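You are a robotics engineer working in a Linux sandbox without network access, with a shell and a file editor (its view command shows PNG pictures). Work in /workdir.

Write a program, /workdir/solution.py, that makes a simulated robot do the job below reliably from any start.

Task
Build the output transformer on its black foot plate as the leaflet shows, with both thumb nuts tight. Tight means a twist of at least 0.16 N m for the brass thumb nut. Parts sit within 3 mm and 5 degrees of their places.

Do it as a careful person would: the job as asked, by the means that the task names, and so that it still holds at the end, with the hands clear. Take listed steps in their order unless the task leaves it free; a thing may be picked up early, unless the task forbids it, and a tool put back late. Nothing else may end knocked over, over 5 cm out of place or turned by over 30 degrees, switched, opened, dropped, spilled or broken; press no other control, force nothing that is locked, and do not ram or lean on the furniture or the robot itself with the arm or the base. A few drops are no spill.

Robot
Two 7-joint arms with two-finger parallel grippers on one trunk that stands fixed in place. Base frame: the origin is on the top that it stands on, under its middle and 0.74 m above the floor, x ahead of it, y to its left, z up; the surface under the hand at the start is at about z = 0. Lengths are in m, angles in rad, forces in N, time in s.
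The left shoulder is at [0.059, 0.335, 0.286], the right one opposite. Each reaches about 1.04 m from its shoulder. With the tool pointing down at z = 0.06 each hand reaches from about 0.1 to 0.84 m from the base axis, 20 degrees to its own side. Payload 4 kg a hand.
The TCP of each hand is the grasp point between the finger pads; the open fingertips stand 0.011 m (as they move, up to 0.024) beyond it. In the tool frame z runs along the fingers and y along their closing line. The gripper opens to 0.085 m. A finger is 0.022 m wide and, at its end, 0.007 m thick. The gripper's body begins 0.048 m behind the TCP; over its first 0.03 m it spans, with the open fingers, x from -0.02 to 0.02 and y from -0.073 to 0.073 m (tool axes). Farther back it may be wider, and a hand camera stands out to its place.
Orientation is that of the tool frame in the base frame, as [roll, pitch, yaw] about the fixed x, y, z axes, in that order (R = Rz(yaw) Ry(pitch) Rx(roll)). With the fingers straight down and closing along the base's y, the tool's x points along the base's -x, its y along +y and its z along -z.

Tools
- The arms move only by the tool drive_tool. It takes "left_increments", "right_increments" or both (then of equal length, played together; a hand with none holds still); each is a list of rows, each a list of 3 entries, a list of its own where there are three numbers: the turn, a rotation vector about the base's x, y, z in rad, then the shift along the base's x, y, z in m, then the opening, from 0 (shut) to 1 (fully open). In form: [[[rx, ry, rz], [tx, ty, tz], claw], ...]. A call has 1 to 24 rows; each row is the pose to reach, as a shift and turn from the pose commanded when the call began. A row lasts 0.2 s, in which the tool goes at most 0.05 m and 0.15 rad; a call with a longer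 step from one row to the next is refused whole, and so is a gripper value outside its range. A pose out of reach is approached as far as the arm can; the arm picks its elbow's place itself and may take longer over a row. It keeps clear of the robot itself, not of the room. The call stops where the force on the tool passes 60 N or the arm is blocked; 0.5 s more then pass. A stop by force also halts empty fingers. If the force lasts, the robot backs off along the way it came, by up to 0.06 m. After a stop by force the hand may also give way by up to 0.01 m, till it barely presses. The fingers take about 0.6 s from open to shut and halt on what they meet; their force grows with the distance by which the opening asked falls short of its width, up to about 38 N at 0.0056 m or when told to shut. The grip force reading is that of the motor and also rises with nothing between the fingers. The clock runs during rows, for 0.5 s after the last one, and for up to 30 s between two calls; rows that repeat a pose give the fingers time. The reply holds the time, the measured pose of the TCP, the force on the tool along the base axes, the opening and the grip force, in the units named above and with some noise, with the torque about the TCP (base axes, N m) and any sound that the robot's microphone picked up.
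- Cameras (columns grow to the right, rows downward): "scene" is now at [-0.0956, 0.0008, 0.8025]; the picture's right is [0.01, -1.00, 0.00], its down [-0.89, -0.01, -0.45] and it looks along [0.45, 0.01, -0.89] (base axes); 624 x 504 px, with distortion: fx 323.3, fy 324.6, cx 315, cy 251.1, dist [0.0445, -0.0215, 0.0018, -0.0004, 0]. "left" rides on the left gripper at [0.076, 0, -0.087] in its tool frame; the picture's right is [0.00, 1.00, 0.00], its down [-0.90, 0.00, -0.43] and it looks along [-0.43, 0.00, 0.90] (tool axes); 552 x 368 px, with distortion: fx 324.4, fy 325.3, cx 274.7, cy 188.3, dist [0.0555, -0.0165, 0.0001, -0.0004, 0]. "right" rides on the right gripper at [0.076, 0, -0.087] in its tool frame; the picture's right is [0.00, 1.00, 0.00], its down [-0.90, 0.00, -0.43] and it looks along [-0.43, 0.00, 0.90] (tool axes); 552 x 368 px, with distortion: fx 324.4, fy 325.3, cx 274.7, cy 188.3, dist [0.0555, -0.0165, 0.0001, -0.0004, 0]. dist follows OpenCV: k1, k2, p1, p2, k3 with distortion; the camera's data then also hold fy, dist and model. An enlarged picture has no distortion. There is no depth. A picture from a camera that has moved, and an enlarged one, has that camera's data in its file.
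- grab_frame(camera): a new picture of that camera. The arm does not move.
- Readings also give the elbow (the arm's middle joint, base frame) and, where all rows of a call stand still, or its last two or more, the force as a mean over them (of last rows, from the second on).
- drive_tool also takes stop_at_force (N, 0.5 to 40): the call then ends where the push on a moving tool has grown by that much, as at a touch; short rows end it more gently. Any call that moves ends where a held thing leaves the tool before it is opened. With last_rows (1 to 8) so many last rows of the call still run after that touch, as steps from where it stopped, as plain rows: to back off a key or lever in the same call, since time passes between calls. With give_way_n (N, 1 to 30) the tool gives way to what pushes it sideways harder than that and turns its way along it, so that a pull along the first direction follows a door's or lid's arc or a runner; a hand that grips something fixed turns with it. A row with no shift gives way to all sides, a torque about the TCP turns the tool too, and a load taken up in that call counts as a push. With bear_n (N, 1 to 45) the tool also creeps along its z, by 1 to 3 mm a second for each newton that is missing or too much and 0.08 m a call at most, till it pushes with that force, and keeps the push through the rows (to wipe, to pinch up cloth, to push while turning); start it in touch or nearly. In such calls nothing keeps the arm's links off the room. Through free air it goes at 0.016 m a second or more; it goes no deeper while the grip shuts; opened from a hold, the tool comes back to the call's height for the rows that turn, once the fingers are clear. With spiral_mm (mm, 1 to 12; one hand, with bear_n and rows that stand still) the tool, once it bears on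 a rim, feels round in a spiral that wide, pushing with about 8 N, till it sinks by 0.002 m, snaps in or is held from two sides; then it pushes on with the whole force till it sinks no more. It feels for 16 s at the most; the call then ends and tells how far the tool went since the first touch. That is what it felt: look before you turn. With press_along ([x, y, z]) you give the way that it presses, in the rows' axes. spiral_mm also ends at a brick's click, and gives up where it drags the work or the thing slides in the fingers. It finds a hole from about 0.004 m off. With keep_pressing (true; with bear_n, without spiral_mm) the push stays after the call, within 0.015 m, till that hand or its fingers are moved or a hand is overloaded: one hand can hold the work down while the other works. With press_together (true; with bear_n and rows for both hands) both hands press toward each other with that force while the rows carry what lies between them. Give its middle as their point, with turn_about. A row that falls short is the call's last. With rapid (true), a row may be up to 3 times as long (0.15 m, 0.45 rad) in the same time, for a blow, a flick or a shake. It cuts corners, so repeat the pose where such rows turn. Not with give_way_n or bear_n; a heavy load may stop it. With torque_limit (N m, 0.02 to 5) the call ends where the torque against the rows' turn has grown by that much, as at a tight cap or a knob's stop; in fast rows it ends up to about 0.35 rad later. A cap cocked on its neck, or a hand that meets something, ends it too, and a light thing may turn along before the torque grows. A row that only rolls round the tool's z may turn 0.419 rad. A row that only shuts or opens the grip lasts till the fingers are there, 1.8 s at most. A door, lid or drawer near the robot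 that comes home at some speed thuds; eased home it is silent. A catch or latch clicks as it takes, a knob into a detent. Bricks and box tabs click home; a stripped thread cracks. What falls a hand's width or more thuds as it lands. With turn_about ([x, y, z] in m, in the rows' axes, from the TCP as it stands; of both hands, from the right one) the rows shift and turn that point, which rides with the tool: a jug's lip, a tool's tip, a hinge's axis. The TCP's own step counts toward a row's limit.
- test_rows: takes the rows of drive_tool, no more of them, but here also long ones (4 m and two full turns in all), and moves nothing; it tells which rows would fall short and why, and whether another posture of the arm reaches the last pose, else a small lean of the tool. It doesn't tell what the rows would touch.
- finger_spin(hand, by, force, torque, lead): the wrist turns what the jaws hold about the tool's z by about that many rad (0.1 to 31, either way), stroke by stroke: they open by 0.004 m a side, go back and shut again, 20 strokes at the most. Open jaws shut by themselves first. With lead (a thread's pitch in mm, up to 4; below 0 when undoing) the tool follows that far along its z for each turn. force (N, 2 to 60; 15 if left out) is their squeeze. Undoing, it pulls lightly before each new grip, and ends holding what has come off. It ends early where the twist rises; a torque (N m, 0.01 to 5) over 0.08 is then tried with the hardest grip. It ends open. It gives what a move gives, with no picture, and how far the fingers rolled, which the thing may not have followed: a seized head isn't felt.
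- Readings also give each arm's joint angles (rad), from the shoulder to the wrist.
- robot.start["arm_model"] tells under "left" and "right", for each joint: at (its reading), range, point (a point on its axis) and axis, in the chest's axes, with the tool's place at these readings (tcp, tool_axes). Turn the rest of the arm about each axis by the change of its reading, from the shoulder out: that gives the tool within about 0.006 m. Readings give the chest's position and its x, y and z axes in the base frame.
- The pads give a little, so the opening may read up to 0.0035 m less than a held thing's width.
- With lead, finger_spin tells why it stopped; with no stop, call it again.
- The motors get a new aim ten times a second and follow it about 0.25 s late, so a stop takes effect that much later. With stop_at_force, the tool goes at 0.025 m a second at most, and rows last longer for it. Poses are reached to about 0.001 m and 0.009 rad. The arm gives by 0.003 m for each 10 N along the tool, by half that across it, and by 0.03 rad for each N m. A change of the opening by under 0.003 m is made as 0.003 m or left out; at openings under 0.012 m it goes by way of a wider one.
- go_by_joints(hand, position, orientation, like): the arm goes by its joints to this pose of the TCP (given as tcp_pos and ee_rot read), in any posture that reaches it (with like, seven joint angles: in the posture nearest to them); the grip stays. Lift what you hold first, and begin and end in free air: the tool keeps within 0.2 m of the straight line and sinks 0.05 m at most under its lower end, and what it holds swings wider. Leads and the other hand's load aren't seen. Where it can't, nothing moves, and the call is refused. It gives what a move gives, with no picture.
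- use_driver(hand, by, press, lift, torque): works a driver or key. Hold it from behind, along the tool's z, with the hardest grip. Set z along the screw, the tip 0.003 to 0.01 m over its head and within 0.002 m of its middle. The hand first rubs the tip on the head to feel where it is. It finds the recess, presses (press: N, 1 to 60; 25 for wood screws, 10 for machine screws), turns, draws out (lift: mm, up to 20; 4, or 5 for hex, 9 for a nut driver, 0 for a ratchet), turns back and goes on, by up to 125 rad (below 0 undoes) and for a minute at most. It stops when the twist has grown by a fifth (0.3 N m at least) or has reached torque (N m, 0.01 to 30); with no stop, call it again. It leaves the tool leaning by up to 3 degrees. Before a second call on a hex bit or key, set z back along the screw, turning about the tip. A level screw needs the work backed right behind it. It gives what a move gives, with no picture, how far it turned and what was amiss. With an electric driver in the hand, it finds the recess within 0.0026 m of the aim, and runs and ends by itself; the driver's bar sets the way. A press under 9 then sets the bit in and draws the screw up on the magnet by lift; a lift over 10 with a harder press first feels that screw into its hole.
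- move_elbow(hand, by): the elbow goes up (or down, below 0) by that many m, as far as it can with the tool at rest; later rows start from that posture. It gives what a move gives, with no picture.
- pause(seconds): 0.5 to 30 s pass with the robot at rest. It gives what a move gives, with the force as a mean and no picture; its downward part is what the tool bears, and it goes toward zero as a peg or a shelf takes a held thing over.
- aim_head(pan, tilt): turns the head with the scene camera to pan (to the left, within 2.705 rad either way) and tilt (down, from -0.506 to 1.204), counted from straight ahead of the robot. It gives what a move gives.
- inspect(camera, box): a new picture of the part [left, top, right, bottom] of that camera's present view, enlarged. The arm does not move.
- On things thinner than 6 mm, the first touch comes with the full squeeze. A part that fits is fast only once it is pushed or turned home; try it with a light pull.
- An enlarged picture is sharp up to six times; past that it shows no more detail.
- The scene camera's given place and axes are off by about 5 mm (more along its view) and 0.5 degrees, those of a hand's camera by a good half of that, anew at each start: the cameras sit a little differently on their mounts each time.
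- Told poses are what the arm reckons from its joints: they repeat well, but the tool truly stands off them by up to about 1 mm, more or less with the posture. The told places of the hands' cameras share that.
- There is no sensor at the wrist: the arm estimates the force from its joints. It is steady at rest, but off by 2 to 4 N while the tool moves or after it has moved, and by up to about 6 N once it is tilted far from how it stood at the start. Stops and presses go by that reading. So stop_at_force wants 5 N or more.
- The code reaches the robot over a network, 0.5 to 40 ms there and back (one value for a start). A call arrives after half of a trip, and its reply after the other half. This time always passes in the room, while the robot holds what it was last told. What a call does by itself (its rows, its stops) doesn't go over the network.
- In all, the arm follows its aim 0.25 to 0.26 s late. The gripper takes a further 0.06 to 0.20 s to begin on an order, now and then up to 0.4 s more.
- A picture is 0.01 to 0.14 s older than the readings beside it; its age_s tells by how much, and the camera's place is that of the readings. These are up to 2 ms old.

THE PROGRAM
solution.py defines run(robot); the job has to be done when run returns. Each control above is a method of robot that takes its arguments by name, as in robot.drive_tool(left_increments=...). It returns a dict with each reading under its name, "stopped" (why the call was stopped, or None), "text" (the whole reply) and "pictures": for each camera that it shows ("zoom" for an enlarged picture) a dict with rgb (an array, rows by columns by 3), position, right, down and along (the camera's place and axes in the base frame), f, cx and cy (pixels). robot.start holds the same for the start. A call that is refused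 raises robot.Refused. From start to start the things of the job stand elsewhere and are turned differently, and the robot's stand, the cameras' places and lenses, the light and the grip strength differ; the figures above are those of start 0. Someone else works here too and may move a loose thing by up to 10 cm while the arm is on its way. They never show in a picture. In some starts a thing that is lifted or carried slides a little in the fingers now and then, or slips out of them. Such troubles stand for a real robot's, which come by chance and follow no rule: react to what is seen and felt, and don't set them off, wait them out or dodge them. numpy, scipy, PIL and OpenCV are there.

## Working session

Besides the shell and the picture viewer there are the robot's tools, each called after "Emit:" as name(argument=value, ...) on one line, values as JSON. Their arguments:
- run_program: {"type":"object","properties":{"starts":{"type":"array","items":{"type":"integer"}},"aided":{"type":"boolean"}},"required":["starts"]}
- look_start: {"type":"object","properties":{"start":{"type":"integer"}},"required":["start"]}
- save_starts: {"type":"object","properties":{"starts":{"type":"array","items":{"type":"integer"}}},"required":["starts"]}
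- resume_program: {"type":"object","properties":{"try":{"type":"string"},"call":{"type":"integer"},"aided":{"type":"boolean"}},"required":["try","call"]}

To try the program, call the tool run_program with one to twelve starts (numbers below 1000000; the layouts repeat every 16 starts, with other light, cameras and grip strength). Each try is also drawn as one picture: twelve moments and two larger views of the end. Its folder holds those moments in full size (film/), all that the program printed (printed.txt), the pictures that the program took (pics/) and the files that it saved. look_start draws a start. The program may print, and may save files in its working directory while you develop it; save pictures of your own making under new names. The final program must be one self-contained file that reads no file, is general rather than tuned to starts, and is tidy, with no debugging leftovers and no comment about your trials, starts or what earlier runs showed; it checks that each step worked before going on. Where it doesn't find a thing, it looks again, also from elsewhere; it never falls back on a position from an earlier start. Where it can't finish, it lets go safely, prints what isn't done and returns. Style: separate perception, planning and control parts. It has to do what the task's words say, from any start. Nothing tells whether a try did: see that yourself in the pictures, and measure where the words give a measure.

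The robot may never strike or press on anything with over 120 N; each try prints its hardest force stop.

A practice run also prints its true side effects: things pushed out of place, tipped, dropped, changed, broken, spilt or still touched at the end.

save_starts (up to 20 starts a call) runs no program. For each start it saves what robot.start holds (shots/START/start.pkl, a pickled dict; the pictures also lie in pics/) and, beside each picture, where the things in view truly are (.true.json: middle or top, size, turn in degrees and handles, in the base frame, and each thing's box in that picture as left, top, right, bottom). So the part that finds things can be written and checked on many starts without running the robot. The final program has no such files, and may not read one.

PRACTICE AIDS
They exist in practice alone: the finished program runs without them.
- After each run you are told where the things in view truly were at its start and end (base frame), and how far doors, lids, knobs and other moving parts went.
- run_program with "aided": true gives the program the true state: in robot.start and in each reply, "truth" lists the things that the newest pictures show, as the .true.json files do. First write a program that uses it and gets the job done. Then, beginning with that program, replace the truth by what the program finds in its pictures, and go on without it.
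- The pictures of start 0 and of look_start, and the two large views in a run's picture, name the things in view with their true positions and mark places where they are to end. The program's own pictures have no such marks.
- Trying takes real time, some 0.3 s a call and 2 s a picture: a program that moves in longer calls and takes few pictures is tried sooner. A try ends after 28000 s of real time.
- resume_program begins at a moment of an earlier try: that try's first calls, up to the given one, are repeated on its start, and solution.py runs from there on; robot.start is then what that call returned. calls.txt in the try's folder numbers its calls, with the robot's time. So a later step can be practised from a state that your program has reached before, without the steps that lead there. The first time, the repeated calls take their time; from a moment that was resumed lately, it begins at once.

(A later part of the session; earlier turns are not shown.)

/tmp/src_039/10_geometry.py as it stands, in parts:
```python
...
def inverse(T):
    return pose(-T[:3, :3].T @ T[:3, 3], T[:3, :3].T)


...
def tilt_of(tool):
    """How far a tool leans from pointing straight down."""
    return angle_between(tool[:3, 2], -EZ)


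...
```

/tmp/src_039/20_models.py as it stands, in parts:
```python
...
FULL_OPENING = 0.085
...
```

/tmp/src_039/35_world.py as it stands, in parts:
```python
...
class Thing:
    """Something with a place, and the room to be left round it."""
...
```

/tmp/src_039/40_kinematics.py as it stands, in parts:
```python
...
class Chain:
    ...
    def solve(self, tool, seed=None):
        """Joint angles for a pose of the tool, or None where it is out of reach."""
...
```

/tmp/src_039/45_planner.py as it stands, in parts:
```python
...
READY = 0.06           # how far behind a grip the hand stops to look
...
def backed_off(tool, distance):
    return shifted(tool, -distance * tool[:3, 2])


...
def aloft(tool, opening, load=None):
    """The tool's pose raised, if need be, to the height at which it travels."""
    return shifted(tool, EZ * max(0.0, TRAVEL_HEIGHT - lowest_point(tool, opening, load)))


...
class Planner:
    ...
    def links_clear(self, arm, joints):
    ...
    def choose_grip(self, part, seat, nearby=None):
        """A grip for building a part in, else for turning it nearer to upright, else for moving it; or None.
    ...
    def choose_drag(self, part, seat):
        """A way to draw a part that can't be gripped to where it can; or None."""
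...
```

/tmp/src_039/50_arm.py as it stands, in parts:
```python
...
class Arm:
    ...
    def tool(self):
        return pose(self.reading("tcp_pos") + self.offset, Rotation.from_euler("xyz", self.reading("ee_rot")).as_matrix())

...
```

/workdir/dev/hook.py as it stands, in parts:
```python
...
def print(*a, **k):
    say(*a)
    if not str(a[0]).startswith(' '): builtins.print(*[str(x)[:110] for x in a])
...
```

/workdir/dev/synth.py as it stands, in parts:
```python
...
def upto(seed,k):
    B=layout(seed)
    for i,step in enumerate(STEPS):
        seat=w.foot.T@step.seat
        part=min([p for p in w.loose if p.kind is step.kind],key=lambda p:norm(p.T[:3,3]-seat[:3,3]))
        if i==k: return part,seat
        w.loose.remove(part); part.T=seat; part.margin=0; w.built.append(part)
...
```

```bash
cd /workdir && cat src/60_builder.py
```

```text
# ======================================================================================
# Control: handling one part
# ======================================================================================

TOUCH = 7  # N
SHALLOW_BITE = 3.8 * MM  # with less than this, the fingertips are set down on the surface before they close


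@contextlib.contextmanager
def shunning(part, grip):
    """After a setback the part is looked at anew, and another grip is preferred."""
    try:
        yield
    except Setback:
        part.doubtful = True
        part.failed_grips.append(grip)
        raise


class Handler:
    """Takes parts up, keeps track of how they sit in the hand, and puts them down."""

    def __init__(self, pilot, scout):
        self.pilot, self.scout, self.planner, self.world = pilot, scout, pilot.planner, pilot.world

    def take(self, part, seat):
        """Close in on a part, looking at it on the way, and lift it; returns the arm that holds it."""
        views, arm, misses = [], None, 0
        for _ in range(8):
            grip = None if part.doubtful else self.planner.choose_grip(part, seat, arm if views else None)
            if grip is None:
                if not self.scout.pin_down(part):
                    raise Setback(f"the {part.kind.name} isn't where it was seen")
                grip, views = self.planner.choose_grip(part, seat), []
            if grip is None:
                self.drag(part, seat)
                continue
            views, arm, planned = views if grip.arm is arm else [], grip.arm, part.T
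            near = bool(views)
            with shunning(part, grip):
                self.get_ready(grip, near, misses)
                views = self.scout.sight(arm, part, views[:2], may_be_hidden=near)
                tool = part.T @ inverse(planned) @ grip.tool
                if (near and len(views) > 1 and norm(difference(part.T, planned) * [1, 1, 1, 0.04, 0.04, 0.04]) < 4 * MM
                        and self.planner.hand_clear(tool, grip.opening, part, extra=-0.5 * MM)
                        and self.planner.hand_clear(shifted(tool, EZ * 0.4 * MM), grip.width, part, extra=-0.5 * MM)):
                    self.grasp(arm, part, tool, grip)
                    return arm
            misses += not views
            if misses == 2:
                self.scout.forget(part)
                raise Setback(f"the {part.kind.name} isn't where it was seen")
        part.doubtful = True
        raise Setback(f"the {part.kind.name} can't be pinned down")

    def drag(self, part, seat):
        """Press the shut fingers on a part that can't be gripped, and draw it to where it can."""
        drag = self.planner.choose_drag(part, seat)
        if drag is None:
            raise Setback(f"there is no way to grip the {part.kind.name}")
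        arm, shift = drag.arm, (drag.goal[:3, 3] - part.T[:3, 3]) * [1, 1, 0]
        self.pilot.travel(arm, aloft(drag.tool, 0))
        arm.set_jaws(0)
        part.doubtful = True
        arm.move(shifted(drag.tool, EZ * 0.015), 0.08)
        if arm.glide(shifted(drag.tool, EZ * -0.012), 0.012, stop_at_force=TOUCH):
            arm.drive([np.r_[shift * share, 0, 0, 0] for share in np.linspace(0, 1, MOST_ROWS)],
                      bear_n=TOUCH + 3, press_along=[0, 0, -1])
            part.T = drag.goal
        arm.glide(shifted(arm.tool, EZ * 0.02), 0.05)
        self.pilot.rise(arm)

    def get_ready(self, grip, near, misses):
        """Bring the hand to where it looks at a part: just behind the grip, or else higher up and to one side."""
        arm, ready = grip.arm, backed_off(grip.tool, READY)
        if near:
            if not self.planner.hand_clear(ready, arm.opening):
                arm.set_jaws(grip.opening)
            self.pilot.approach(arm, ready)
        else:
            bearing = misses * self.planner.random.uniform(0.5, 1.5) * math.pi
            self.pilot.travel(arm, self.planner.aside(arm, aloft(ready, FULL_OPENING), bearing))
            arm.set_jaws(FULL_OPENING)

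    def grasp(self, arm, part, tool, grip):
        kind, ready = part.kind, arm.tool
        arm.claw = grip.opening / FULL_OPENING
        arm.move(backed_off(tool, 0.03), 0.08)
        if arm.glide(tool, 0.025, stop_at_force=TOUCH + 2) and norm(difference(tool, arm.tool)[:3]) > 2 * MM:
            arm.glide(ready)
            raise Setback(f"the fingers met something over the {kind.name}")
        if not kind.turned and bite(part, tool, grip.width) < SHALLOW_BITE:
            arm.set_jaws(grip.width + 4 * MM)
            arm.glide(backed_off(tool, -5 * MM), 0.005, stop_at_force=TOUCH)
        arm.set_jaws(0)
        if not -4 * MM < arm.opening - grip.width < 2 * MM:
            arm.set_jaws(max(grip.opening, arm.opening + RELEASE))
            arm.glide(ready)
            raise Setback(f"the jaws didn't close on the {kind.name}")
        self.world.loose.remove(part)
        part.T = inverse(arm.tool) @ part.T
        part.T[1, 3] = 0
        arm.load, arm.load_width, part.failed_grips = part, grip.width, []
        arm.move(shifted(arm.tool, EZ * 0.02), 0.05)
        self.pilot.rise(arm)
        self.check_load(arm)

    def check_load(self, arm):
        """Measure how the held part sits in the hand."""
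        part = arm.load
        if arm.lost_load:
            raise Setback(f"the {part.kind.name} has slipped out")
        view = arm.look(apply(arm.tool @ part.T, part.shape.corners), 0.008, self.world.blockers())
        fit = find_in_hand(part.kind, part.T, [view.relative_to(arm.tool)])
        if fit.quality < 0.45:
            raise Setback(f"the {part.kind.name} isn't seen in the hand")
        part.T = part.kind.nearest(fit.T, part.T)

    def let_go(self, arm):
        part, arm.load = arm.load, None
        part.T = arm.tool @ part.T
        arm.set_jaws(arm.load_width + RELEASE)
        arm.move(shifted(arm.tool, EZ * 0.02), 0.05)
        self.pilot.rise(arm)

    def turn_over(self, giver):
        """Pass a plate that is held upside down to the other hand, which takes it from the opposite side."""
        taker, part, width = self.planner.other(giver), giver.load, giver.load_width
        giving = self.planner.meeting(giver)
        if giving is None:
            raise Setback(f"there is no room to turn the {part.kind.name} over")
        self.pilot.travel(giver, backed_off(giving, APART))
        self.pilot.take_route(taker, backed_off(opposite_grip(giving @ part.T, giving, width), APART))
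        taker.set_jaws(width + 2 * RELEASE)
        try:
            giver.move(giving)
            self.check_load(giver)
            taking = opposite_grip(giver.tool @ part.T, giver.tool, width)
            taker.move(backed_off(taking, 0.03), 0.08)
            taker.glide(taking, 0.025, stop_at_force=TOUCH + 2)
            taker.set_jaws(0)
            if not -4 * MM < taker.opening - width < 2 * MM:
                raise Setback(f"the {taker.side} hand hasn't got hold of the {part.kind.name}")
            part.T = inverse(taker.tool) @ giver.tool @ part.T
            giver.load, taker.load, taker.load_width = None, part, width
        finally:
            for arm in sorted((giver, taker), key=lambda arm: arm.load is part):
                if arm.load is None:
                    arm.set_jaws(FULL_OPENING)
                arm.glide(backed_off(arm.tool, APART), 0.08)
        self.check_load(taker)

    def lay_down(self, arm, seat):
        """Put the held part on a free spot, as near to upright as the grip allows."""
        part = arm.load
        placing = self.planner.way_station(arm, seat)
        if placing is None:
            raise Setback(f"there is no place to lay the {part.kind.name} down")
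        self.pilot.approach(arm, shifted(placing.T, EZ * 0.04) @ inverse(part.T))
        low = shifted(placing.T, EZ * (placing.drop - 0.5 * MM)) @ inverse(part.T)
        if not arm.glide(shifted(low, EZ * 0.008), 0.025, stop_at_force=TOUCH):
            arm.glide(low, 0.01, stop_at_force=TOUCH)
        self.world.loose.append(part)
        self.let_go(arm)
        part.T = placing.T


# ======================================================================================
# Control: building the transformer
# ======================================================================================

ROUNDS = 12       # the most for one step
HOVER = 2.5 * MM  # over the guide's top, where the aim is checked for the last time
STAGE = 2.5 * MM  # the way down between two checks of the aim

PIN_UNDER_NUT = 8 * MM  # from the tops of the terminal pins to that of a seated nut
NUT_PLAY = 0.6 * MM  # left under each nut until both are down; one nut alone would tip the clamp
FIRST_TURNS = 3
STROKE = 2.7  # rad in one go; longer turns bring the wrist to its limit, and then the elbow swings far out
RUNNING_SQUEEZE, HARDEST_SQUEEZE = 20, 60
RUNNING_TORQUE = 0.25
TIGHT_TORQUE = 0.45  # N m as the arm estimates it, which may be up to 0.2 more than the true twist
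LEAST_SLIP = 0.28    # N m: where the fingers slip on a nut at less, that proves nothing
LOST_LEAD = 0.8 * MM  # a nut that sinks this much less than the fingers' turns would make it has withstood them


class Fastening:
    """A thumb nut on its stud, and the hand that turns it. Its gap over the seat is felt with the shut fingers."""

    def __init__(self, pilot, arm, step, seat):
        self.pilot, self.arm, self.step, self.nut = pilot, arm, step, arm.load
        self.foot = pilot.world.foot
        self.seat_on_foot = inverse(self.foot.T) @ seat
        self.rotation = swing(arm.tool[:3, 2], -EZ) @ arm.tool[:3, :3]
        self.seated_top, self.gap, self.tight = None, None, False

    @property
    def seat(self):
        return self.foot.T @ self.seat_on_foot

    def over(self, point, height, opening):
        """The tool's pose with the fingertips at that height over a point."""
        return pose([*point[:2], height + fingertip(opening)], self.rotation)

    def touch_down(self, point, start, lowest):
        """The height at which the shut fingers meet something over a point."""
        arm, above = self.arm, self.over(point, start, 0)
        self.pilot.approach(arm, above)
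        if arm.claw:
            arm.set_jaws(0)
        arm.glide(self.over(point, lowest, 0), 0.006, stop_at_force=TOUCH)
        height = arm.tool[2, 3] - fingertip(0)
        arm.move(shifted(arm.tool, EZ * 0.008), 0.05)
        return height

    def measure(self):
        """Feel how far the nut stands over its seat; the pins of the terminal board give the measure."""
        top = self.seat[2, 3] + NUT.shape.high[2]
        felt = self.touch_down(self.seat[:3, 3], top + 0.006 + (0.008 if self.gap is None else self.gap), top - 0.004)
        if self.seated_top is None:
            pin = apply(self.foot.T, EX * math.copysign(PINS_X[1] * MM, self.step.seat[0, 3]))
            self.seated_top = self.touch_down(pin, felt + 0.008, top - PIN_UNDER_NUT - 0.005) + PIN_UNDER_NUT
        self.gap = felt - self.seated_top
        self.nut.T = shifted(self.seat, EZ * self.gap)
        print("   gap", round(self.gap * 1000, 2), round((self.seated_top - top) * 1000, 2))

    def spin(self, turns, squeeze, torque):
        """Turn the nut that is between the fingers; returns why that stopped early, if it did, and the turns made."""
        arm, strokes, rolled = self.arm, math.ceil(2 * math.pi * turns / STROKE), 0.0
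        arm.load, arm.claw = None, (NUT.size[1] + 2 * RELEASE) / FULL_OPENING
        for stroke in range(strokes):
            if stroke:
                arm.move(pose(arm.tool[:3, 3], self.rotation))
            reply = self.pilot.link.call("finger_spin", hand=arm.side, by=2 * math.pi * turns / strokes, force=squeeze,
                                         torque=torque, lead=PITCH / MM)
            rolled += reply["fingers rolled"]
            if reply["stopped"]:
                break
        self.follow_drift()
        arm.move(shifted(arm.tool, EZ * 0.018), 0.05)
        print("   spun", round(turns, 1), reply["stopped"], rolled)
        self.measure()
        return reply["stopped"] or "", rolled / (2 * math.pi)

    def follow_drift(self):
        """The fingers centre on the nut, so they show whether the work has slid on the bench."""
        drift = (self.arm.tool - self.seat)[:3, 3] * [1, 1, 0]
        if norm(drift) > 2.5 * MM:
            for thing in self.pilot.world.built:
                thing.T = shifted(thing.T, drift)

    def turn(self, turns, squeeze, torque):
        """Put the fingers round the nut and turn it."""
        arm, width = self.arm, NUT.size[1]
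        tool = self.over(self.seat[:3, 3], self.seated_top + self.gap - NUT.shape.high[2] - SPIN_DEPTHS[0], width)
        self.pilot.approach(arm, shifted(tool, EZ * 0.014))
        arm.set_jaws(width + 2 * RELEASE)
        if arm.glide(tool, 0.02, stop_at_force=TOUCH + 2):
            raise Setback("the fingers met something over the thumb nut")
        return self.spin(turns, squeeze, torque)

    def tighten(self):
        """Turn the nut till it withstands the torque or the hardest grip; returns how far it still sank."""
        before = self.gap
        stopped, turns = self.turn(2, HARDEST_SQUEEZE, TIGHT_TORQUE)
        slip = re.search(r"about ([\d.]+) N m", stopped)
        self.tight = ("torque asked" in stopped or (slip is not None and float(slip[1]) > LEAST_SLIP)
                      or turns * PITCH - (before - self.gap) > LOST_LEAD)
        return before - self.gap


class Builder:
    """Goes through the steps of the leaflet, going on from what is seen and felt after each setback."""

    def __init__(self, pilot, scout):
        self.pilot, self.scout, self.planner, self.world = pilot, scout, pilot.planner, pilot.world
        self.handler = Handler(pilot, scout)
        self.done, self.fastenings = set(), []
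        self.tries, self.finished = 0, False

    def holder(self):
        return next((arm for arm in self.pilot.arms if arm.load), None)

    def build(self):
        rounds = collections.Counter()
        while not self.finished:
            step = next((step for step in STEPS if step not in self.done), None)
            rounds[step] += 1
            if rounds[step] > ROUNDS:
                raise Setback("too many attempts have failed")
            try:
                self.advance(step) if step else self.fasten()
            except Setback as setback:
                print(f"Setback: {setback}")
                self.recover()

    def recover(self):
        """Draw the hands up, and give a part up as lost if it is no longer between the fingers."""
        for arm in self.pilot.arms:
            if arm.lost_load:
                arm.load = None
                self.world.lost_at.append(arm.tool[:3, 3])
            if not arm.parked:
                arm.glide(aloft(arm.tool, arm.opening, arm.load), 0.05)

    def advance(self, step):
        """Take a step's part, unless it is held already, and build it in or lay it down for a better grip."""
        arm = self.holder()
        reference, seat = self.reference(step)
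        seat = reference.T @ seat
        if arm is None:
            part = self.scout.find(step.kind, seat[:3, 3])
            if step.kind is not NUT and step.admits(seat, part.T):
                self.world.loose.remove(part)
                return self.count_as_built(step, part)
            self.tries = 0
            arm = self.handler.take(part, seat)
        if step.kind.marks and arm.load.T[2, 2] > 0:
            return self.handler.turn_over(arm)
        self.tries += 1
        if self.tries > 3 or not self.build_in(arm, step, feel=self.tries > 1):
            self.handler.lay_down(arm, seat)

    def count_as_built(self, step, part):
        part.margin = 0.0
        self.world.built.append(part)
        self.done.add(step)

    def reference(self, step):
        """The thing by which a step's part is aimed, and the part's seat relative to it."""
        if step.kind in (WASHER, RED_COIL, YELLOW_COIL):
            return self.world.built[1], inverse(STEPS[0].seat) @ step.seat
        return self.world.foot, step.seat

    def build_in(self, arm, step, feel):
        """Aim the held part at its place, put it there and check it; False if the grip doesn't allow that."""
        part = arm.load
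        reference, seat = self.reference(step)
        joints = arm.chain.rolled(arm.joints, -STROKE / 2) if part.kind is NUT else arm.joints
        placing = next(self.planner.placings(arm, joints, part, part.T, arm.load_width, [reference.T @ seat], part.kind.lean), None)
        if placing is None or not self.can_spin(part):
            return False
        seat = inverse(reference.T) @ placing.T
        high = aloft(placing.T @ inverse(part.T), arm.opening, part)
        views = self.pilot.look_from_both_sides(arm, high, step.landmarks, 0.012, reference)
        fit = find_known(reference.shape, reference.T, views)
        if fit.quality < 0.4:
            raise Setback(f"the place for the {part.kind.name} isn't seen")
        seat = fit.T @ seat
        self.aim(arm, shifted(seat, EZ * (step.travel + HOVER)))
        if not self.can_spin(part):
            return False
        if step.kind is NUT:
            self.start_nut(arm, step, seat)
        else:
            self.slide_home(arm, step, shifted(seat, EZ * (placing.drop or -1.0 * MM)), feel)
            self.handler.let_go(arm)
            self.check_seat(arm, step, part, seat)
        self.count_as_built(step, part)
        return True

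    @staticmethod
    def can_spin(part):
        """A held nut has to lie on the tool's axis, about which it will be turned, and near the fingertips."""
        return part.kind is not NUT or (abs(part.T[0, 3]) < 1.5 * MM and part.T[2, 2] < -math.cos(0.07)
                                        and fingertip(NUT.size[1]) - part.T[2, 3] < SPIN_DEPTHS[0] + 2.5 * MM)

    def aim(self, arm, entry):
        """Bring the held part to a pose in stages, measuring each time how it sits in the hand."""
        part, holds = arm.load, []
        self.handler.check_load(arm)
        arm.move(aloft(entry @ inverse(part.T), arm.opening, part))
        arm.move(shifted(entry, EZ * 3 * STAGE) @ inverse(part.T))
        for k, gain in ((2, 1.0), (1, 0.8), (0, 0.6)):
            self.handler.check_load(arm)
            holds = [T for T in holds if norm(difference(T, part.T)[:3]) < 0.7 * MM] + [part.T]
            part.T = nudged(part.T, np.mean([difference(T, part.T) for T in holds], axis=0))
            gain = gain if len(holds) > 1 else 1.0
            step_down = difference(shifted(entry, EZ * k * STAGE) @ inverse(part.T), arm.tool)
            if arm.drive([step_down * [gain, gain, 1, gain, gain, gain]]):
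                raise Setback(f"the {part.kind.name} was stopped over its place")
            print("   aim error", difference(shifted(entry, EZ * k * STAGE), arm.tool @ part.T) * 1000)

    def slide_home(self, arm, step, home, feel):
        """Lower the aimed part, slowly on to its guide; feel round for the way in if asked to."""
        part = arm.load
        home = home @ inverse(part.T)
        entered = shifted(home, EZ * max(0.0, arm.tool[2, 3] - home[2, 3] - HOVER - 0.006))
        arm.glide(entered, 0.008, stop_at_force=TOUCH)
        if feel and step.travel and arm.tool[2, 3] > entered[2, 3] + 2 * MM and not arm.lost_load:
            arm.drive([np.zeros(6)] * 2, bear_n=TOUCH, spiral_mm=2, press_along=[0, 0, -1])
            if norm(arm.tool[:2, 3] - home[:2, 3]) > 3 * MM:
                raise Setback(f"the {part.kind.name} has slid off its guide")
            home[:2, 3] = arm.tool[:2, 3]
        if home[2, 3] + 0.5 * MM < arm.tool[2, 3] < entered[2, 3] + 2 * MM:
            arm.glide(home, 0.02, stop_at_force=TOUCH + 5 * feel)
        if arm.lost_load or arm.tool[2, 3] > home[2, 3] + 3.6 * MM:
            raise Setback(f"the {part.kind.name} doesn't go home")

    def check_seat(self, arm, step, part, seat):
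        """See that a part lies where it should; if it is seen elsewhere, it counts as loose again."""
        arm.set_jaws(FULL_OPENING)
        part.T = seat
        views = self.pilot.look_from_both_sides(arm, arm.tool, step.landmarks, 0.012, part)
        fit = find_known(part.shape, seat, views)
        print("   seated", part.kind.name, round(fit.quality, 2), difference(fit.T, part.T) * 1000)
        if merit(part.kind, fit, views[0]) < SURE or not step.travel:
            other = find_near_seat(part.kind, seat, views)
            fit = other if other is not None and other.quality > fit.quality + 0.08 else fit
        if fit.quality < 0.3:
            self.world.lost_at.append(seat[:3, 3])
            raise Setback(f"the {part.kind.name} isn't seen in its place")
        if not step.admits(seat, fit.T):
            part.T = fit.T
            self.world.loose.append(part)
            raise Setback(f"the {part.kind.name} doesn't sit right")
        if step.kind is CORE:
            part.T = fit.T

    def start_nut(self, arm, step, seat):
        """Set the aimed nut on its stud and give it its first turns."""
        arm.glide(shifted(seat, EZ * 0.003) @ inverse(arm.load.T), 0.005, stop_at_force=5)
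        if arm.lost_load:
            raise Setback("the thumb nut has slipped out")
        fastening = Fastening(self.pilot, arm, step, seat)
        print("   touch", (arm.tool @ arm.load.T - seat)[:3, 3] * 1000)
        fastening.spin(FIRST_TURNS, RUNNING_SQUEEZE, RUNNING_TORQUE)
        if fastening.gap < -2.5 * MM:
            raise Setback("the thumb nut hasn't stayed on its stud")
        self.fastenings.append(fastening)

    def check_nut(self, fastening):
        if fastening.gap < -2.5 * MM:
            self.fastenings.remove(fastening)
            self.world.built.remove(fastening.nut)
            self.done.remove(fastening.step)
            raise Setback("a thumb nut has come off its stud")

    def fasten(self):
        """Run both nuts down, then tighten them by turns until neither gives any more."""
        for fastening in self.fastenings[::-1]:
            for _ in range(5):
                if fastening.gap < NUT_PLAY + 0.6 * MM:
                    break
                fastening.turn(min(FIRST_TURNS, (fastening.gap - NUT_PLAY) / PITCH), RUNNING_SQUEEZE, RUNNING_TORQUE)
                self.check_nut(fastening)
            else:
                raise Setback("a thumb nut doesn't run down")
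        for fastening in itertools.islice(itertools.cycle(self.fastenings), 8):
            both_were_tight = all(each.tight for each in self.fastenings)
            if fastening.tighten() < PITCH / 2 and fastening.tight and both_were_tight:
                break
        else:
            raise Setback("the thumb nuts don't get tight")
        if any(abs(fastening.gap) > 2.5 * MM for fastening in self.fastenings):
            raise Setback("a thumb nut is tight but not down")
        self.finished = True

    def stand_down(self):
        """Put down whatever is still held and draw both arms back."""
        self.recover()
        arm = self.holder()
        if arm is not None:
            self.handler.lay_down(arm, self.world.foot.T)
        self.pilot.park_both()

    def undone(self):
        names = [step.kind.name for step in STEPS if step not in self.done]
        return (f"not built in: {', '.join(names)}; " if names else "") + "the thumb nuts aren't known to be tight"


def run(robot):
    pilot = Pilot(robot)
    scout = Scout(pilot)
    builder = Builder(pilot, scout)
    try:
        pilot.unfold()
        scout.find_bench()
        scout.find_all()
        builder.build()
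        print("The transformer is built and both thumb nuts are tight.")
    except Exception as trouble:
        print(f"Not finished ({trouble}): {builder.undone()}.")
    try:
        builder.stand_down()
    except Exception as trouble:
        print(f"The hands couldn't be drawn clear ({trouble}).")
```

```bash
cd /workdir && cat src/55_pilot.py src/50_arm.py src/40_kinematics.py
```

```text
# ======================================================================================
# Control: getting about and looking around
# ======================================================================================

class Pilot:
    """Takes the hands about the bench, one at a time, without touching anything."""

    def __init__(self, robot):
        self.link = Link(robot)
        self.arms = [Arm(self.link, side) for side in ("left", "right")]
        self.world = World([arm.chain.shoulder for arm in self.arms])
        self.planner = Planner(self.world, self.arms)

    def unfold(self):
        for arm in self.arms:
            arm.move(shifted(arm.tool, [-0.04, 0, max(0.0, 0.38 - arm.tool[2, 3])]))
        self.park_both()

    def rise(self, arm):
        high = aloft(arm.tool, arm.opening, arm.load)
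        if high[2, 3] > arm.tool[2, 3] + 2 * MM:
            arm.move(high)

    def park(self, arm):
        if not arm.parked:
            self.rise(arm)
            joints = np.r_[arm.parking[:6], np.clip(arm.joints[6], -2.8, 2.8)]
            if arm.tool[2, 3] < 0.3:
                raised = self.planner.raised(arm, arm.joints, 0.32 - arm.tool[2, 3], 0.1)
                if raised is not None and not self.planner.sweep_clear(arm, arm.joints, joints):
                    arm.swing_to(raised)
            arm.swing_to(joints)
            arm.parked = True

    def park_both(self):
        for arm in self.arms:
            self.park(arm)

    def travel(self, arm, tool):
        """Take the tool to a pose at travelling height, with the other arm out of the way."""
        self.park(self.planner.other(arm))
        self.rise(arm)
        self.take_route(arm, tool)

    def take_route(self, arm, tool):
        path = self.planner.route(arm, tool)
        if path is None and not arm.parked:
            self.park(arm)
            path = self.planner.route(arm, tool)
        if path is None:
            raise Setback("there is no clear way")
        for joints in path[:-1]:
            arm.swing_to(joints)
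        arm.swing_to(path[-1], tool)

    def approach(self, arm, tool):
        """Take the tool to a pose: straight if that is near, else by way of the travelling height."""
        step = difference(tool, arm.tool)
        if (norm(step[:3]) > 0.16 or norm(step[3:]) > 0.12 or abs(arm.joints[2]) > 0.3
                or not self.planner.line_clear(pose(arm.tool[:3, 3], tool[:3, :3]), tool, arm.opening, load=arm.load)):
            self.travel(arm, aloft(tool, arm.opening, arm.load))
        if norm(difference(tool, arm.tool)[:3]) > 2.5 * MM:
            arm.move(tool)

    def go_to_see(self, point, distance):
        """Bring a hand's camera over a point, with the jaws open; returns that arm, or None if neither can."""
        for arm in sorted(self.arms, key=lambda arm: norm(arm.chain.shoulder - point)):
            tool = self.planner.vantage(arm, point, distance, np.arange(0, 6.2, math.pi / 6), (-0.5, -0.25, 0, 0.25, 0.5))
            if tool is not None and self.planner.route(arm, tool) is not None:
                self.travel(arm, tool)
                arm.set_jaws(FULL_OPENING)
                return arm
        return None

    def look(self, arm, points, margin, besides=None):
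        """A hand camera's view of the points, in which everything known but one thing counts as in the way."""
        load = [(arm.load.shape, arm.tool @ arm.load.T)] if arm.load else []
        return arm.look(points, margin, self.world.blockers(besides) + load)

    def look_from_both_sides(self, arm, tool, groups, margin, besides):
        """Views of groups of points on the foot plate, from either side of a tool's line of approach."""
        views = []
        for k, points in enumerate(groups):
            points = apply(self.world.foot.T, points)
            for side in SIDES[::1 - 2 * k]:
                sight = tool[:3, :3] @ unit([-0.22, 0.24 * side, 1])
                eye, middle = apply(tool, arm.mount[:3, 3]), points.mean(axis=0)
                self.approach(arm, self.planner.towards(arm, tool, middle + sight * (eye[2] - middle[2]) / sight[2] - eye))
                views.append(self.look(arm, points, margin, besides))
        return views


QUICK_SEARCH, LAST_SEARCH = ((0, SURE), (1, 0.82)), ((2, LIKELY),)  # thoroughness and least merit


class Scout:
    """Finds the bench and the parts on it, with the head's camera and with those of the hands."""

    def __init__(self, pilot):
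        self.pilot, self.link, self.world = pilot, pilot.link, pilot.world
        self.correction, self.decoys = np.eye(4), []

    def head_view(self):
        return View(self.link.call("grab_frame", camera="scene")["pictures"]["scene"], self.correction)

    def find_bench(self):
        """Find the kit board, the leaflets and the foot plate, and learn how each camera truly sits."""
        world = self.world
        for pan, tilt in ((0.1, 1.1), (0.5, 1.05), (-0.3, 1.05), (0.1, 0.9), (0.3, 1.2)):
            self.link.call("aim_head", pan=pan, tilt=tilt)
            board = find_board(self.head_view())
            if board is None:
                continue
            self.link.call("aim_head", pan=0.5 * math.atan2(board[1, 3], 0.4), tilt=min(tilt + 0.05, 1.2))
            wide = self.furnish(board)
            close = self.link.enlarge("scene", wide, apply(board @ FOOT_POCKET, FOOT.corners), 0.03)
            foot = find_foot(View(close, self.correction), board @ FOOT_POCKET, 0.025)
            if foot is not None and world.leaflets:
                break
        else:
            raise Setback("the kit board with its foot plate and leaflet isn't seen")
        world.foot = Thing(FOOT, on_table(foot.T))
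        world.built.append(world.foot)
        left, right = (self.calibrate_hand(arm) for arm in self.pilot.arms)
        world.foot.T = nudged(left, difference(right, left) / 2)
        for arm, T in zip(self.pilot.arms, (left, right)):
            arm.offset = difference(world.foot.T, T)[:3]
        self.pilot.park_both()
        self.furnish(world.foot.T @ inverse(FOOT_POCKET))

    def align_head(self, views, board, finest):
        """Set the head's camera right by views of the board, given its place."""
        shift = board @ inverse(refine(BOARD, board, views, BENCH, 5 * finest, finest).T)
        for view in views:
            view.camera = shift @ view.camera
        self.correction = inverse(views[0].told) @ views[0].camera

    def furnish(self, board):
        """Note the board's place and that of the furniture round it; returns the head's view."""
        wide = self.head_view()
        self.align_head([wide], board, 3 * MM)
        self.world.furnish(board, find_leaflets(wide, board) or [leaflet.T for leaflet in self.world.leaflets])
        return wide

    def calibrate_hand(self, arm):
        """Learn how a hand's camera truly sits; returns the foot plate's pose as that arm reckons it."""
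        foot, sightings = self.world.foot, []
        middle = apply(foot.T, EZ * 0.05)
        outward = math.atan2(*(middle - arm.chain.shoulder)[1::-1])
        for yaw, lean, distance in ((1.1, 0, 0.3), (2.0, 0.25, 0.26), (3.1, -0.2, 0.28), (4.2, 0.1, 0.25), (5.1, -0.1, 0.3),
                                    (3.7, 0, 0.32), (2.6, 0, 0.24), (1.5, -0.15, 0.28)):
            tool = self.pilot.planner.vantage(arm, middle, distance, outward + yaw + np.array([0, -0.3, 0.3]), [lean])
            if tool is not None and len(sightings) < 5:
                self.pilot.travel(arm, tool)
                view = self.pilot.look(arm, apply(foot.T, FOOT.corners), 0.008, foot)
                fit = find_foot(view, foot.T, 0.02)
                if fit is not None:
                    sightings.append((view, fit))
        if len(sightings) < 3:
            raise Setback(f"the {arm.side} camera doesn't make out the foot plate")
        arm.correction, T = calibrate(sightings)
        for view, _ in sightings:
            view.camera = view.told @ arm.correction
        arm.correction, foot.T = calibrate([(view, refine(FOOT, T, [view], BENCH, 1.5 * MM, 0.5 * MM))
                                            for view, _ in sightings])
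        return foot.T

    def from_head(self, tiles):
        """Enlarged views of tiles of the bench, each with its windows, taken with both arms drawn back."""
        self.pilot.park_both()
        wide = self.head_view()
        views = [View(self.link.enlarge("scene", wide, tile.corners, 0.05), self.correction) for tile in tiles]
        self.align_head(views, self.world.board.T, 1.2 * MM)
        return [(view, tile.split(3, 2)) for view, tile in zip(views, tiles)]

    def from_hand(self, tile):
        """The same of one tile, from whichever hand can get over it."""
        arm = self.pilot.go_to_see(tile.middle, 0.38)
        return [(self.pilot.look(arm, quarter.corners, 0.05), quarter.split(2, 2)) for quarter in tile.split(2, 2)] if arm else []

    def sight(self, arm, part, earlier, may_be_hidden=False):
        """Look at a loose part and correct its pose; returns the views that agree on where it is now, if any."""
        view = self.pilot.look(arm, apply(part.T, part.shape.corners), 0.012 if earlier else 0.02, part)
        if may_be_hidden and share_shown(part.shape, part.T, view) < 0.4:
            return [*earlier, view]
        fit = follow(part.kind, part.T, [view], self.world)
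        if earlier and (fit is None or fit.merit < LIKELY):
            # A sheen can wash its colour out; its edges alone then show that it is still there.
            if refine(part.shape, part.T, [view], KNOWN, 1.5 * MM).quality > SURE * part.kind.clarity:
                part.T = refine(part.shape, part.T, [view, *earlier], KNOWN, 1.5 * MM).T
                return [view, *earlier]
        if fit is None or (fit.merit < LIKELY and not (earlier and norm(fit.T[:3, 3] - part.T[:3, 3]) < 4 * MM)):
            return []
        both = follow(part.kind, fit.T, [view, *earlier], self.world, 0.004, 0) if earlier else None
        if both is not None and both.quality > fit.quality - 0.15:
            part.T = both.T
            return [view, *earlier]
        part.T = fit.T
        return [view]

    def pin_down(self, part):
        """Measure a loose part's pose from two sides; if it isn't there, it is forgotten. Returns whether it is."""
        arm, views, part.doubtful = self.pilot.go_to_see(part.T[:3, 3], 0.24), [], False
        if arm is None:
            return True
        for tool in [self.pilot.planner.aside(arm, arm.tool, 2.5 * k) for k in range(5)]:
            self.pilot.approach(arm, tool)
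            views = self.sight(arm, part, views) or views
            if len(views) > 1:
                return True
        self.forget(part)
        return False

    def forget(self, part):
        self.world.loose.remove(part)
        self.world.lost_at.append(part.T[:3, 3])
        self.decoys.append(part)

    def pick(self, sights, stages, decoys):
        """Pick parts out of views in stages of thoroughness, and take a close look at the doubtful ones."""
        for thoroughness, least in stages:
            pick_out(sights, self.world, thoroughness, least, decoys)
            for part in [part for part in self.world.loose if part.doubtful]:
                self.pin_down(part)

    def search_stack(self):
        """Look from several sides for missing parts that lie on what is built, or lean against it."""
        world, bulk = self.world, apply(self.world.foot.T, grid(SIDES, SIDES, (0, 1)) * [0.11, 0.08, 0.13])
        arm, views = self.pilot.go_to_see(bulk.mean(axis=0), 0.3), []
        if arm is None:
            return
        for tool in [self.pilot.planner.aside(arm, arm.tool, 2.1 * k, 0.08) for k in range(3)]:
            self.pilot.approach(arm, tool)
            views.append(self.pilot.look(arm, bulk, 0.0))
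        for kind in world.missing():
            fit = find_on_stack(kind, views, world)
            if fit is not None:
                world.loose.append(Part(kind, fit.T))

    def search(self, wanted, likeliest):
        """Search ever more widely and thoroughly, from some likeliest points outward, for as long as wanted() holds."""
        world = self.world
        tiles, stack = Patch(world.board.T @ pose([0, -0.075, 0]), (0.45, 0.345)).split(3, 3), Patch(world.foot.T, (0.1, 0.1))
        sights = self.from_head(tiles)
        forget_moved([view for view, _ in sights], world)
        self.pick(sights, QUICK_SEARCH, self.decoys)
        for patch in sorted([stack, *tiles], key=lambda patch: min(patch.distance(point) for point in likeliest)):
            if wanted() and patch is stack:
                self.search_stack()
            elif wanted():
                close = self.from_hand(patch)
                self.pick(close, QUICK_SEARCH, [])
                sights += close
        if wanted():
            self.pick(sights, LAST_SEARCH, self.decoys)
        world.lost_at.clear()

    def find_all(self):
        """Look for every part; what the head doesn't see is likeliest to lie behind an arm."""
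        self.search(self.world.missing, [base.T[:3, 3] * [3, 1.4, 0] for base in self.world.bases])

    def find(self, kind, point):
        """The loose part of a kind that lies nearest to a point. Whatever has gone missing is looked for first."""
        def parts():
            return [part for part in self.world.loose if part.kind is kind]

        if self.world.lost_at:
            self.search(self.world.missing, self.world.lost_at)
        elif not parts():
            self.search(lambda: not parts(), [point])
        if not parts():
            raise Setback(f"no {kind.name} is seen")
        return min(parts(), key=lambda part: len(part.failed_grips) + norm(part.T[:3, 3] - point))


# ======================================================================================
# Control: the robot's arms and cameras
# ======================================================================================

ROW_TIME, MOST_ROWS = 0.2, 24
LONGEST_SWING = np.array([1.1, 1.5, 1.5, 1.5, 1.5, 1.5, 2.6])


class Setback(Exception):
    """Something went wrong that another attempt may put right."""


class Link:
    """The robot and its latest readings."""

    def __init__(self, robot):
        self.robot, self.readings = robot, robot.start

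    def call(self, name, **arguments):
        try:
            reply = getattr(self.robot, name)(**arguments)
        except self.robot.Refused as refusal:
            raise Setback(f"{name} was refused: {refusal}") from refusal
        if "left_tcp_pos" in reply:
            self.readings = reply
        return reply

    def enlarge(self, camera, wide, points, margin):
        """A picture of that part of a camera's wide view which holds the points."""
        pixels = wide.project(points)
        middle = (pixels.min(axis=0) + pixels.max(axis=0)) / 2
        extent = np.ptp(pixels, axis=0) + 2 * margin * wide.scale(points.mean(axis=0))
        half = np.clip((extent / wide.size).max(), 1 / 6, 1) * wide.size / 2
        middle = np.clip(middle, half, wide.size - half)
        box = np.round(np.r_[middle - half, middle + half]).astype(int).tolist()
        return self.call("inspect", camera=camera, box=box)["pictures"]["zoom"]


class Arm:
    """One arm with its hand and camera."""

    def __init__(self, link, side):
        self.link, self.side = link, side
        start = link.robot.start
        self.chain = Chain(start["arm_model"][side], pose(start["chest position"], np.array(start["chest axes"]).T))
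        self.correction, self.offset = np.eye(4), np.zeros(3)  # of its camera on the mount, and of its told positions
        self.wide = View(start["pictures"][side])
        self.mount = inverse(self.tool) @ self.wide.camera
        self.claw, self.load, self.load_width, self.parked = 1.0, None, 0.0, False
        self.parking = np.array([0.1 * self.chain.axes[0, 2], -0.2, 0, 1.45, 0, 1.2, 0])
        tool, points, _ = self.chain.forward(self.parking)
        self.parked_points = np.vstack([np.linspace(a, b, 6) for a, b in
                                        itertools.pairwise([points[1], points[3], points[5], tool[:3, 3]])])

    def reading(self, name):
        return self.link.readings[f"{self.side}_{name}"]

    @property
    def tool(self):
        return pose(self.reading("tcp_pos") + self.offset, Rotation.from_euler("xyz", self.reading("ee_rot")).as_matrix())

    @property
    def joints(self):
        return np.array(self.reading("joint angles"))

    @property
    def opening(self):
        return self.reading("grip_width")

    @property
    def lost_load(self):
        return self.load is not None and self.opening < self.load_width - 5 * MM

    def drive(self, steps, **options):
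        """Play steps (shift and turn from where the call begins); returns why it stopped, if it did."""
        rows = [[step[3:].tolist(), step[:3].tolist(), self.claw] for step in steps]
        self.parked = False
        return self.link.call("drive_tool", **{f"{self.side}_increments": rows}, **options)["stopped"]

    def glide(self, target, speed=0.16, **options):
        """Go in a straight line, easing in and out; returns why it stopped short, if it did."""
        step = difference(target, self.tool)
        count = max(1, math.ceil(max(norm(step[:3]) / speed, norm(step[3:]) / 0.4) / ROW_TIME))
        paces = np.ones(count) if options or count < 3 else np.r_[0.5, np.ones(count - 1), 0.5]
        shares, count = np.r_[0, np.cumsum(paces)] / paces.sum(), len(paces)
        for first in range(0, count, MOST_ROWS):
            stopped = self.drive([step * (s - shares[first]) for s in shares[first + 1:first + 1 + MOST_ROWS]], **options)
            if stopped:
                return stopped
        return None

    def move(self, target, speed=0.16):
        """Glide through free air."""
        for _ in range(2):
            stopped = self.glide(target, speed)
            if stopped:
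                raise Setback(f"the {self.side} arm stopped short: {stopped}")
            if norm(difference(target, self.tool)[:3]) < 4 * MM:
                return
        raise Setback(f"the {self.side} arm doesn't reach its goal")

    def swing_to(self, joints, tool=None, halvings=2):
        """Go by the joints, in stages where the way is long or is refused in one go."""
        T = self.chain.forward(joints)[0] if tool is None else shifted(tool, -self.offset)
        self.parked = False
        if (np.abs(joints - self.joints) < LONGEST_SWING).all():
            try:
                stopped = self.link.call("go_by_joints", hand=self.side, position=T[:3, 3].tolist(), like=joints.tolist(),
                                         orientation=Rotation.from_matrix(T[:3, :3]).as_euler("xyz").tolist())["stopped"]
            except Setback:
                if not halvings:
                    raise
                halvings -= 1
            else:
                if stopped:
                    raise Setback(f"the {self.side} arm stopped short: {stopped}")
                return
        self.swing_to((self.joints + joints) / 2, None, halvings)
        self.swing_to(joints, tool, halvings)

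    def set_jaws(self, opening):
        self.claw = min(1.0, opening / FULL_OPENING)
        self.drive([np.zeros(6)])

    def look(self, points, margin, blockers):
        """An enlarged view of the points, with the fingers among what may hide them."""
        tool = self.tool
        self.wide.camera = tool @ self.mount @ self.correction
        picture = self.link.enlarge(self.side, self.wide, np.atleast_2d(points), margin)
        view = View(picture, self.correction, [*blockers, (fingers(max(0.0, self.opening - PAD_GIVE)), tool)])
        view.camera = shifted(view.camera, self.offset)
        return view


# ======================================================================================
# Planning
# ======================================================================================

class Chain:
    """One arm's kinematics. Postures keep the elbow straight up, away from walls and leaflets."""

    def __init__(self, model, chest):
        self.home = np.array(model["at"])
        self.low, self.high = np.array(model["range"]).T
        self.points = apply(chest, model["point"])
        self.axes = unit(np.array(model["axis"]) @ chest[:3, :3].T)
        self.tool = chest @ pose(model["tcp"], Rotation.from_matrix(np.array(model["tool_axes"]).T).as_matrix())
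        self.shoulder = self.points[1]
        self.upper_arm = norm(self.points[3] - self.points[1])
        self.forearm = norm(self.points[5] - self.points[3])
        self.hand = norm(self.tool[:3, 3] - self.points[5])

    def forward(self, q):
        """The tool's pose, and a point and the axis of each joint."""
        turns = Rotation.from_rotvec(self.axes * (q - self.home)[:, None]).as_matrix()
        R, p = np.eye(3), np.zeros(3)
        points, axes = np.empty((7, 3)), np.empty((7, 3))
        for i in range(7):
            points[i], axes[i] = R @ self.points[i] + p, R @ self.axes[i]
            R = R @ turns[i]
            p = points[i] - R @ self.points[i]
        return pose(p, R) @ self.tool, points, axes

    def solve(self, tool, seed=None):
        """Joint angles for a pose of the tool, or None where it is out of reach."""
        q = self.first_guess(tool) if seed is None else np.array(seed)
        if q is None:
            return None
        free = [0, 1, 3, 4, 5, 6]
        for _ in range(25):
            reached, points, axes = self.forward(q)
            error = difference(tool, reached) * [1, 1, 1, 0.3, 0.3, 0.3]
            if norm(error) < 2e-4:
                if seed is None:
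                    q = (q + math.pi) % (2 * math.pi) - math.pi
                return q if self.slack(q) > 0 else None
            J = np.hstack([np.cross(axes, reached[:3, 3] - points), 0.3 * axes])[free].T
            step = np.linalg.solve(J.T @ J + 1e-5 * np.eye(6), J.T @ error)
            q[free] += step * min(1.0, 0.5 / np.abs(step).max())
        return None

    def first_guess(self, tool):
        wrist = tool[:3, 3] - self.hand * tool[:3, 2] - self.shoulder
        a, b, c = self.upper_arm, self.forearm, norm(wrist)
        if not 0.2 < c < a + b:
            return None
        bend = math.acos((c * c - a * a - b * b) / (2 * a * b))
        lean = angle_between(wrist, EZ) - math.acos((a * a + c * c - b * b) / (2 * a * c))
        q = np.array([math.atan2(wrist[1], wrist[0]) * self.axes[0, 2], lean, 0, bend, 0, math.pi - lean - bend, 0])
        reached, _, axes = self.forward(q)
        x = swing(tool[:3, 2], reached[:3, 2]) @ tool[:3, 0]
        q[6] = math.atan2(np.cross(reached[:3, 0], x) @ axes[6], reached[:3, 0] @ x)
        return q

    def rolled(self, q, roll):
        """The posture with the last joint that far from its middle, counted about the tool's z."""
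        return np.r_[q[:6], roll * np.sign(self.axes[6] @ self.tool[:3, 2])]

    def slack(self, q):
        """How far the posture is from the nearest joint limit or from a stretched elbow."""
        margins = np.minimum(q - self.low, self.high - q) - [0.05, 0.05, 0.05, 0.03, 0.05, 0.05, 0.1]
        return float(min(margins.min(), q[3] - 0.3))
```

```bash
cd /workdir && cat > /tmp/t1.py <<'EOF'
import sys
sys.argv=['x']
exec(open('/workdir/dev/synth.py').read())
for seed,k in [(1,12),(5,9),(6,2),(14,12),(16,7),(24,10),(33,0),(107,6),(108,9),(109,4),(119,12),(129,13),(133,0),(108,2),(114,6),(125,13)]:
    part,seat=upto(seed,k)
    g=pl.choose_grip(part,seat)
    if g is None:
        d=pl.choose_drag(part,seat); part.T=d.goal; g=pl.choose_grip(part,seat)
    a=g.arm; hold=inverse(g.tool)@part.T
    ready=backed_off(g.tool,READY); q0=a.chain.solve(aloft(ready,FULL_OPENING)); q1=a.chain.solve(ready,q0); q2=a.chain.solve(g.tool,q1) if q1 is not None else None
    up=aloft(g.tool,g.width,Thing(part.shape,hold))
    q3=a.chain.solve(up,q2) if q2 is not None else None
    np.set_printoptions(precision=2,suppress=True,linewidth=200)
    print(seed,k,part.kind.name,a.side,'tilt %.0f'%math.degrees(tilt_of(g.tool)),g.tool[:3,3].round(3),'up',up[2,3].round(3),'\n  q0',q0,'\n  q2',q2,'\n  q3',q3, None if q3 is None else pl.links_clear(a,q3))
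EOF
timeout 550 python /tmp/t1.py
```

```text
1 12 thumb nut right tilt 0 [0.25 0.35 0.04] up 0.174 
  q0 [ 1.29  1.18  0.    0.35 -0.    1.62  1.32] 
  q2 [ 1.29  1.23  0.    0.57 -0.    1.33  1.32] 
  q3 None None
5 9 spacer right tilt 0 [0.2  0.34 0.03] up 0.169 
  q0 [ 1.35  1.06  0.    0.6  -0.    1.48 -1.35] 
  q2 [ 1.35  1.17  0.    0.77 -0.    1.2  -1.35] 
  q3 [ 1.35  1.06  0.    0.56 -0.    1.53 -1.35] True
6 2 red coil right tilt 0 [0.23 0.35 0.03] up 0.165 
  q0 [ 1.32  1.2   0.    0.3  -0.    1.64 -1.38] 
  q2 [ 1.32  1.25  0.    0.56 -0.    1.33 -1.38] 
  q3 None None
14 12 thumb nut right tilt 7 [0.23 0.39 0.04] up 0.174 
  q0 [ 1.34  1.12  0.    0.47  0.    1.42 -0.03] 
  q2 [ 1.34  1.23  0.    0.59  0.    1.19 -0.04] 
  q3 None None
16 7 core bar right tilt 7 [0.25 0.39 0.04] up 0.169 
  q0 [ 1.29  1.13  0.    0.45 -0.05  1.44  0.42] 
  q2 [ 1.29  1.24  0.    0.58 -0.06  1.2   0.43] 
  q3 None None
24 10 spacer left tilt 0 [ 0.44 -0.16  0.04] up 0.169 
  q0 [ 0.92  0.87  0.    1.02 -0.    1.26  1.7 ] 
  q2 [ 0.92  1.    0.    1.13 -0.    1.01  1.7 ] 
  q3 [ 0.92  0.85  0.    0.99 -0.    1.3   1.7 ] False
33 0 core left tilt 38 [0.32 0.3  0.03] up 0.166 
  q0 [0.8  0.45 0.   2.11 0.51 1.13 0.46] 
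  q2 [0.72 0.76 0.   2.24 0.78 0.75 0.16] 
  q3 [0.72 0.39 0.   2.17 0.56 1.1  0.5 ] True
107 6 red coil right tilt 0 [0.21 0.36 0.03] up 0.165 
  q0 [ 1.36  1.19  0.    0.32 -0.    1.63 -1.81] 
  q2 [ 1.36  1.25  0.    0.57 -0.    1.32 -1.81] 
  q3 None None
108 9 spacer right tilt 8 [0.43 0.28 0.04] up 0.17 
  q0 [1.07 1.06 0.   0.61 0.1  1.38 2.32] 
  q2 [1.06 1.18 0.   0.73 0.1  1.15 2.3 ] 
  q3 [1.06 1.08 0.   0.51 0.09 1.46 2.33] False
109 4 yellow coil right tilt 23 [0.19 0.42 0.03] up 0.168 
  q0 None 
  q2 [ 1.24  1.35  0.    0.44 -0.39  1.26  1.38] 
  q3 None None
119 12 thumb nut right tilt 0 [0.24 0.35 0.04] up 0.174 
  q0 [ 1.3   1.19  0.    0.31 -0.    1.64  1.31] 
  q2 [ 1.3   1.24  0.    0.55 -0.    1.34  1.31] 
  q3 None None
129 13 thumb nut left tilt 0 [ 0.52 -0.16  0.03] up 0.174 
  q0 [ 0.82  1.02  0.    0.69 -0.    1.43  2.32] 
  q2 [ 0.82  1.13  0.    0.84 -0.    1.17  2.32] 
  q3 [ 0.82  1.01  0.    0.64 -0.    1.49  2.32] False
133 0 core right tilt 0 [0.37 0.28 0.06] up 0.19 
  q0 [ 1.1   1.09  0.    0.55 -0.    1.51  0.49] 
  q2 [ 1.1   1.15  0.    0.71 -0.    1.28  0.49] 
  q3 [ 1.1   1.08  0.    0.43 -0.    1.63  0.49] False
108 2 red coil left tilt 15 [0.03 0.15 0.02] up 0.166 
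  q0 [ 1.46  0.16  0.    2.32 -0.17  0.9  -0.42] 
  q2 None 
  q3 None None
114 6 red coil left tilt 30 [0.03 0.5  0.03] up 0.168 
  q0 [-2.46  0.26  0.    2.33 -0.37  1.01 -0.39] 
  q2 None 
  q3 None None
125 13 thumb nut left tilt 23 [0.12 0.45 0.03] up 0.17 
  q0 [-0.94  0.21  0.    2.31  0.07  1.01  0.11] 
  q2 None 
  q3 None None
```

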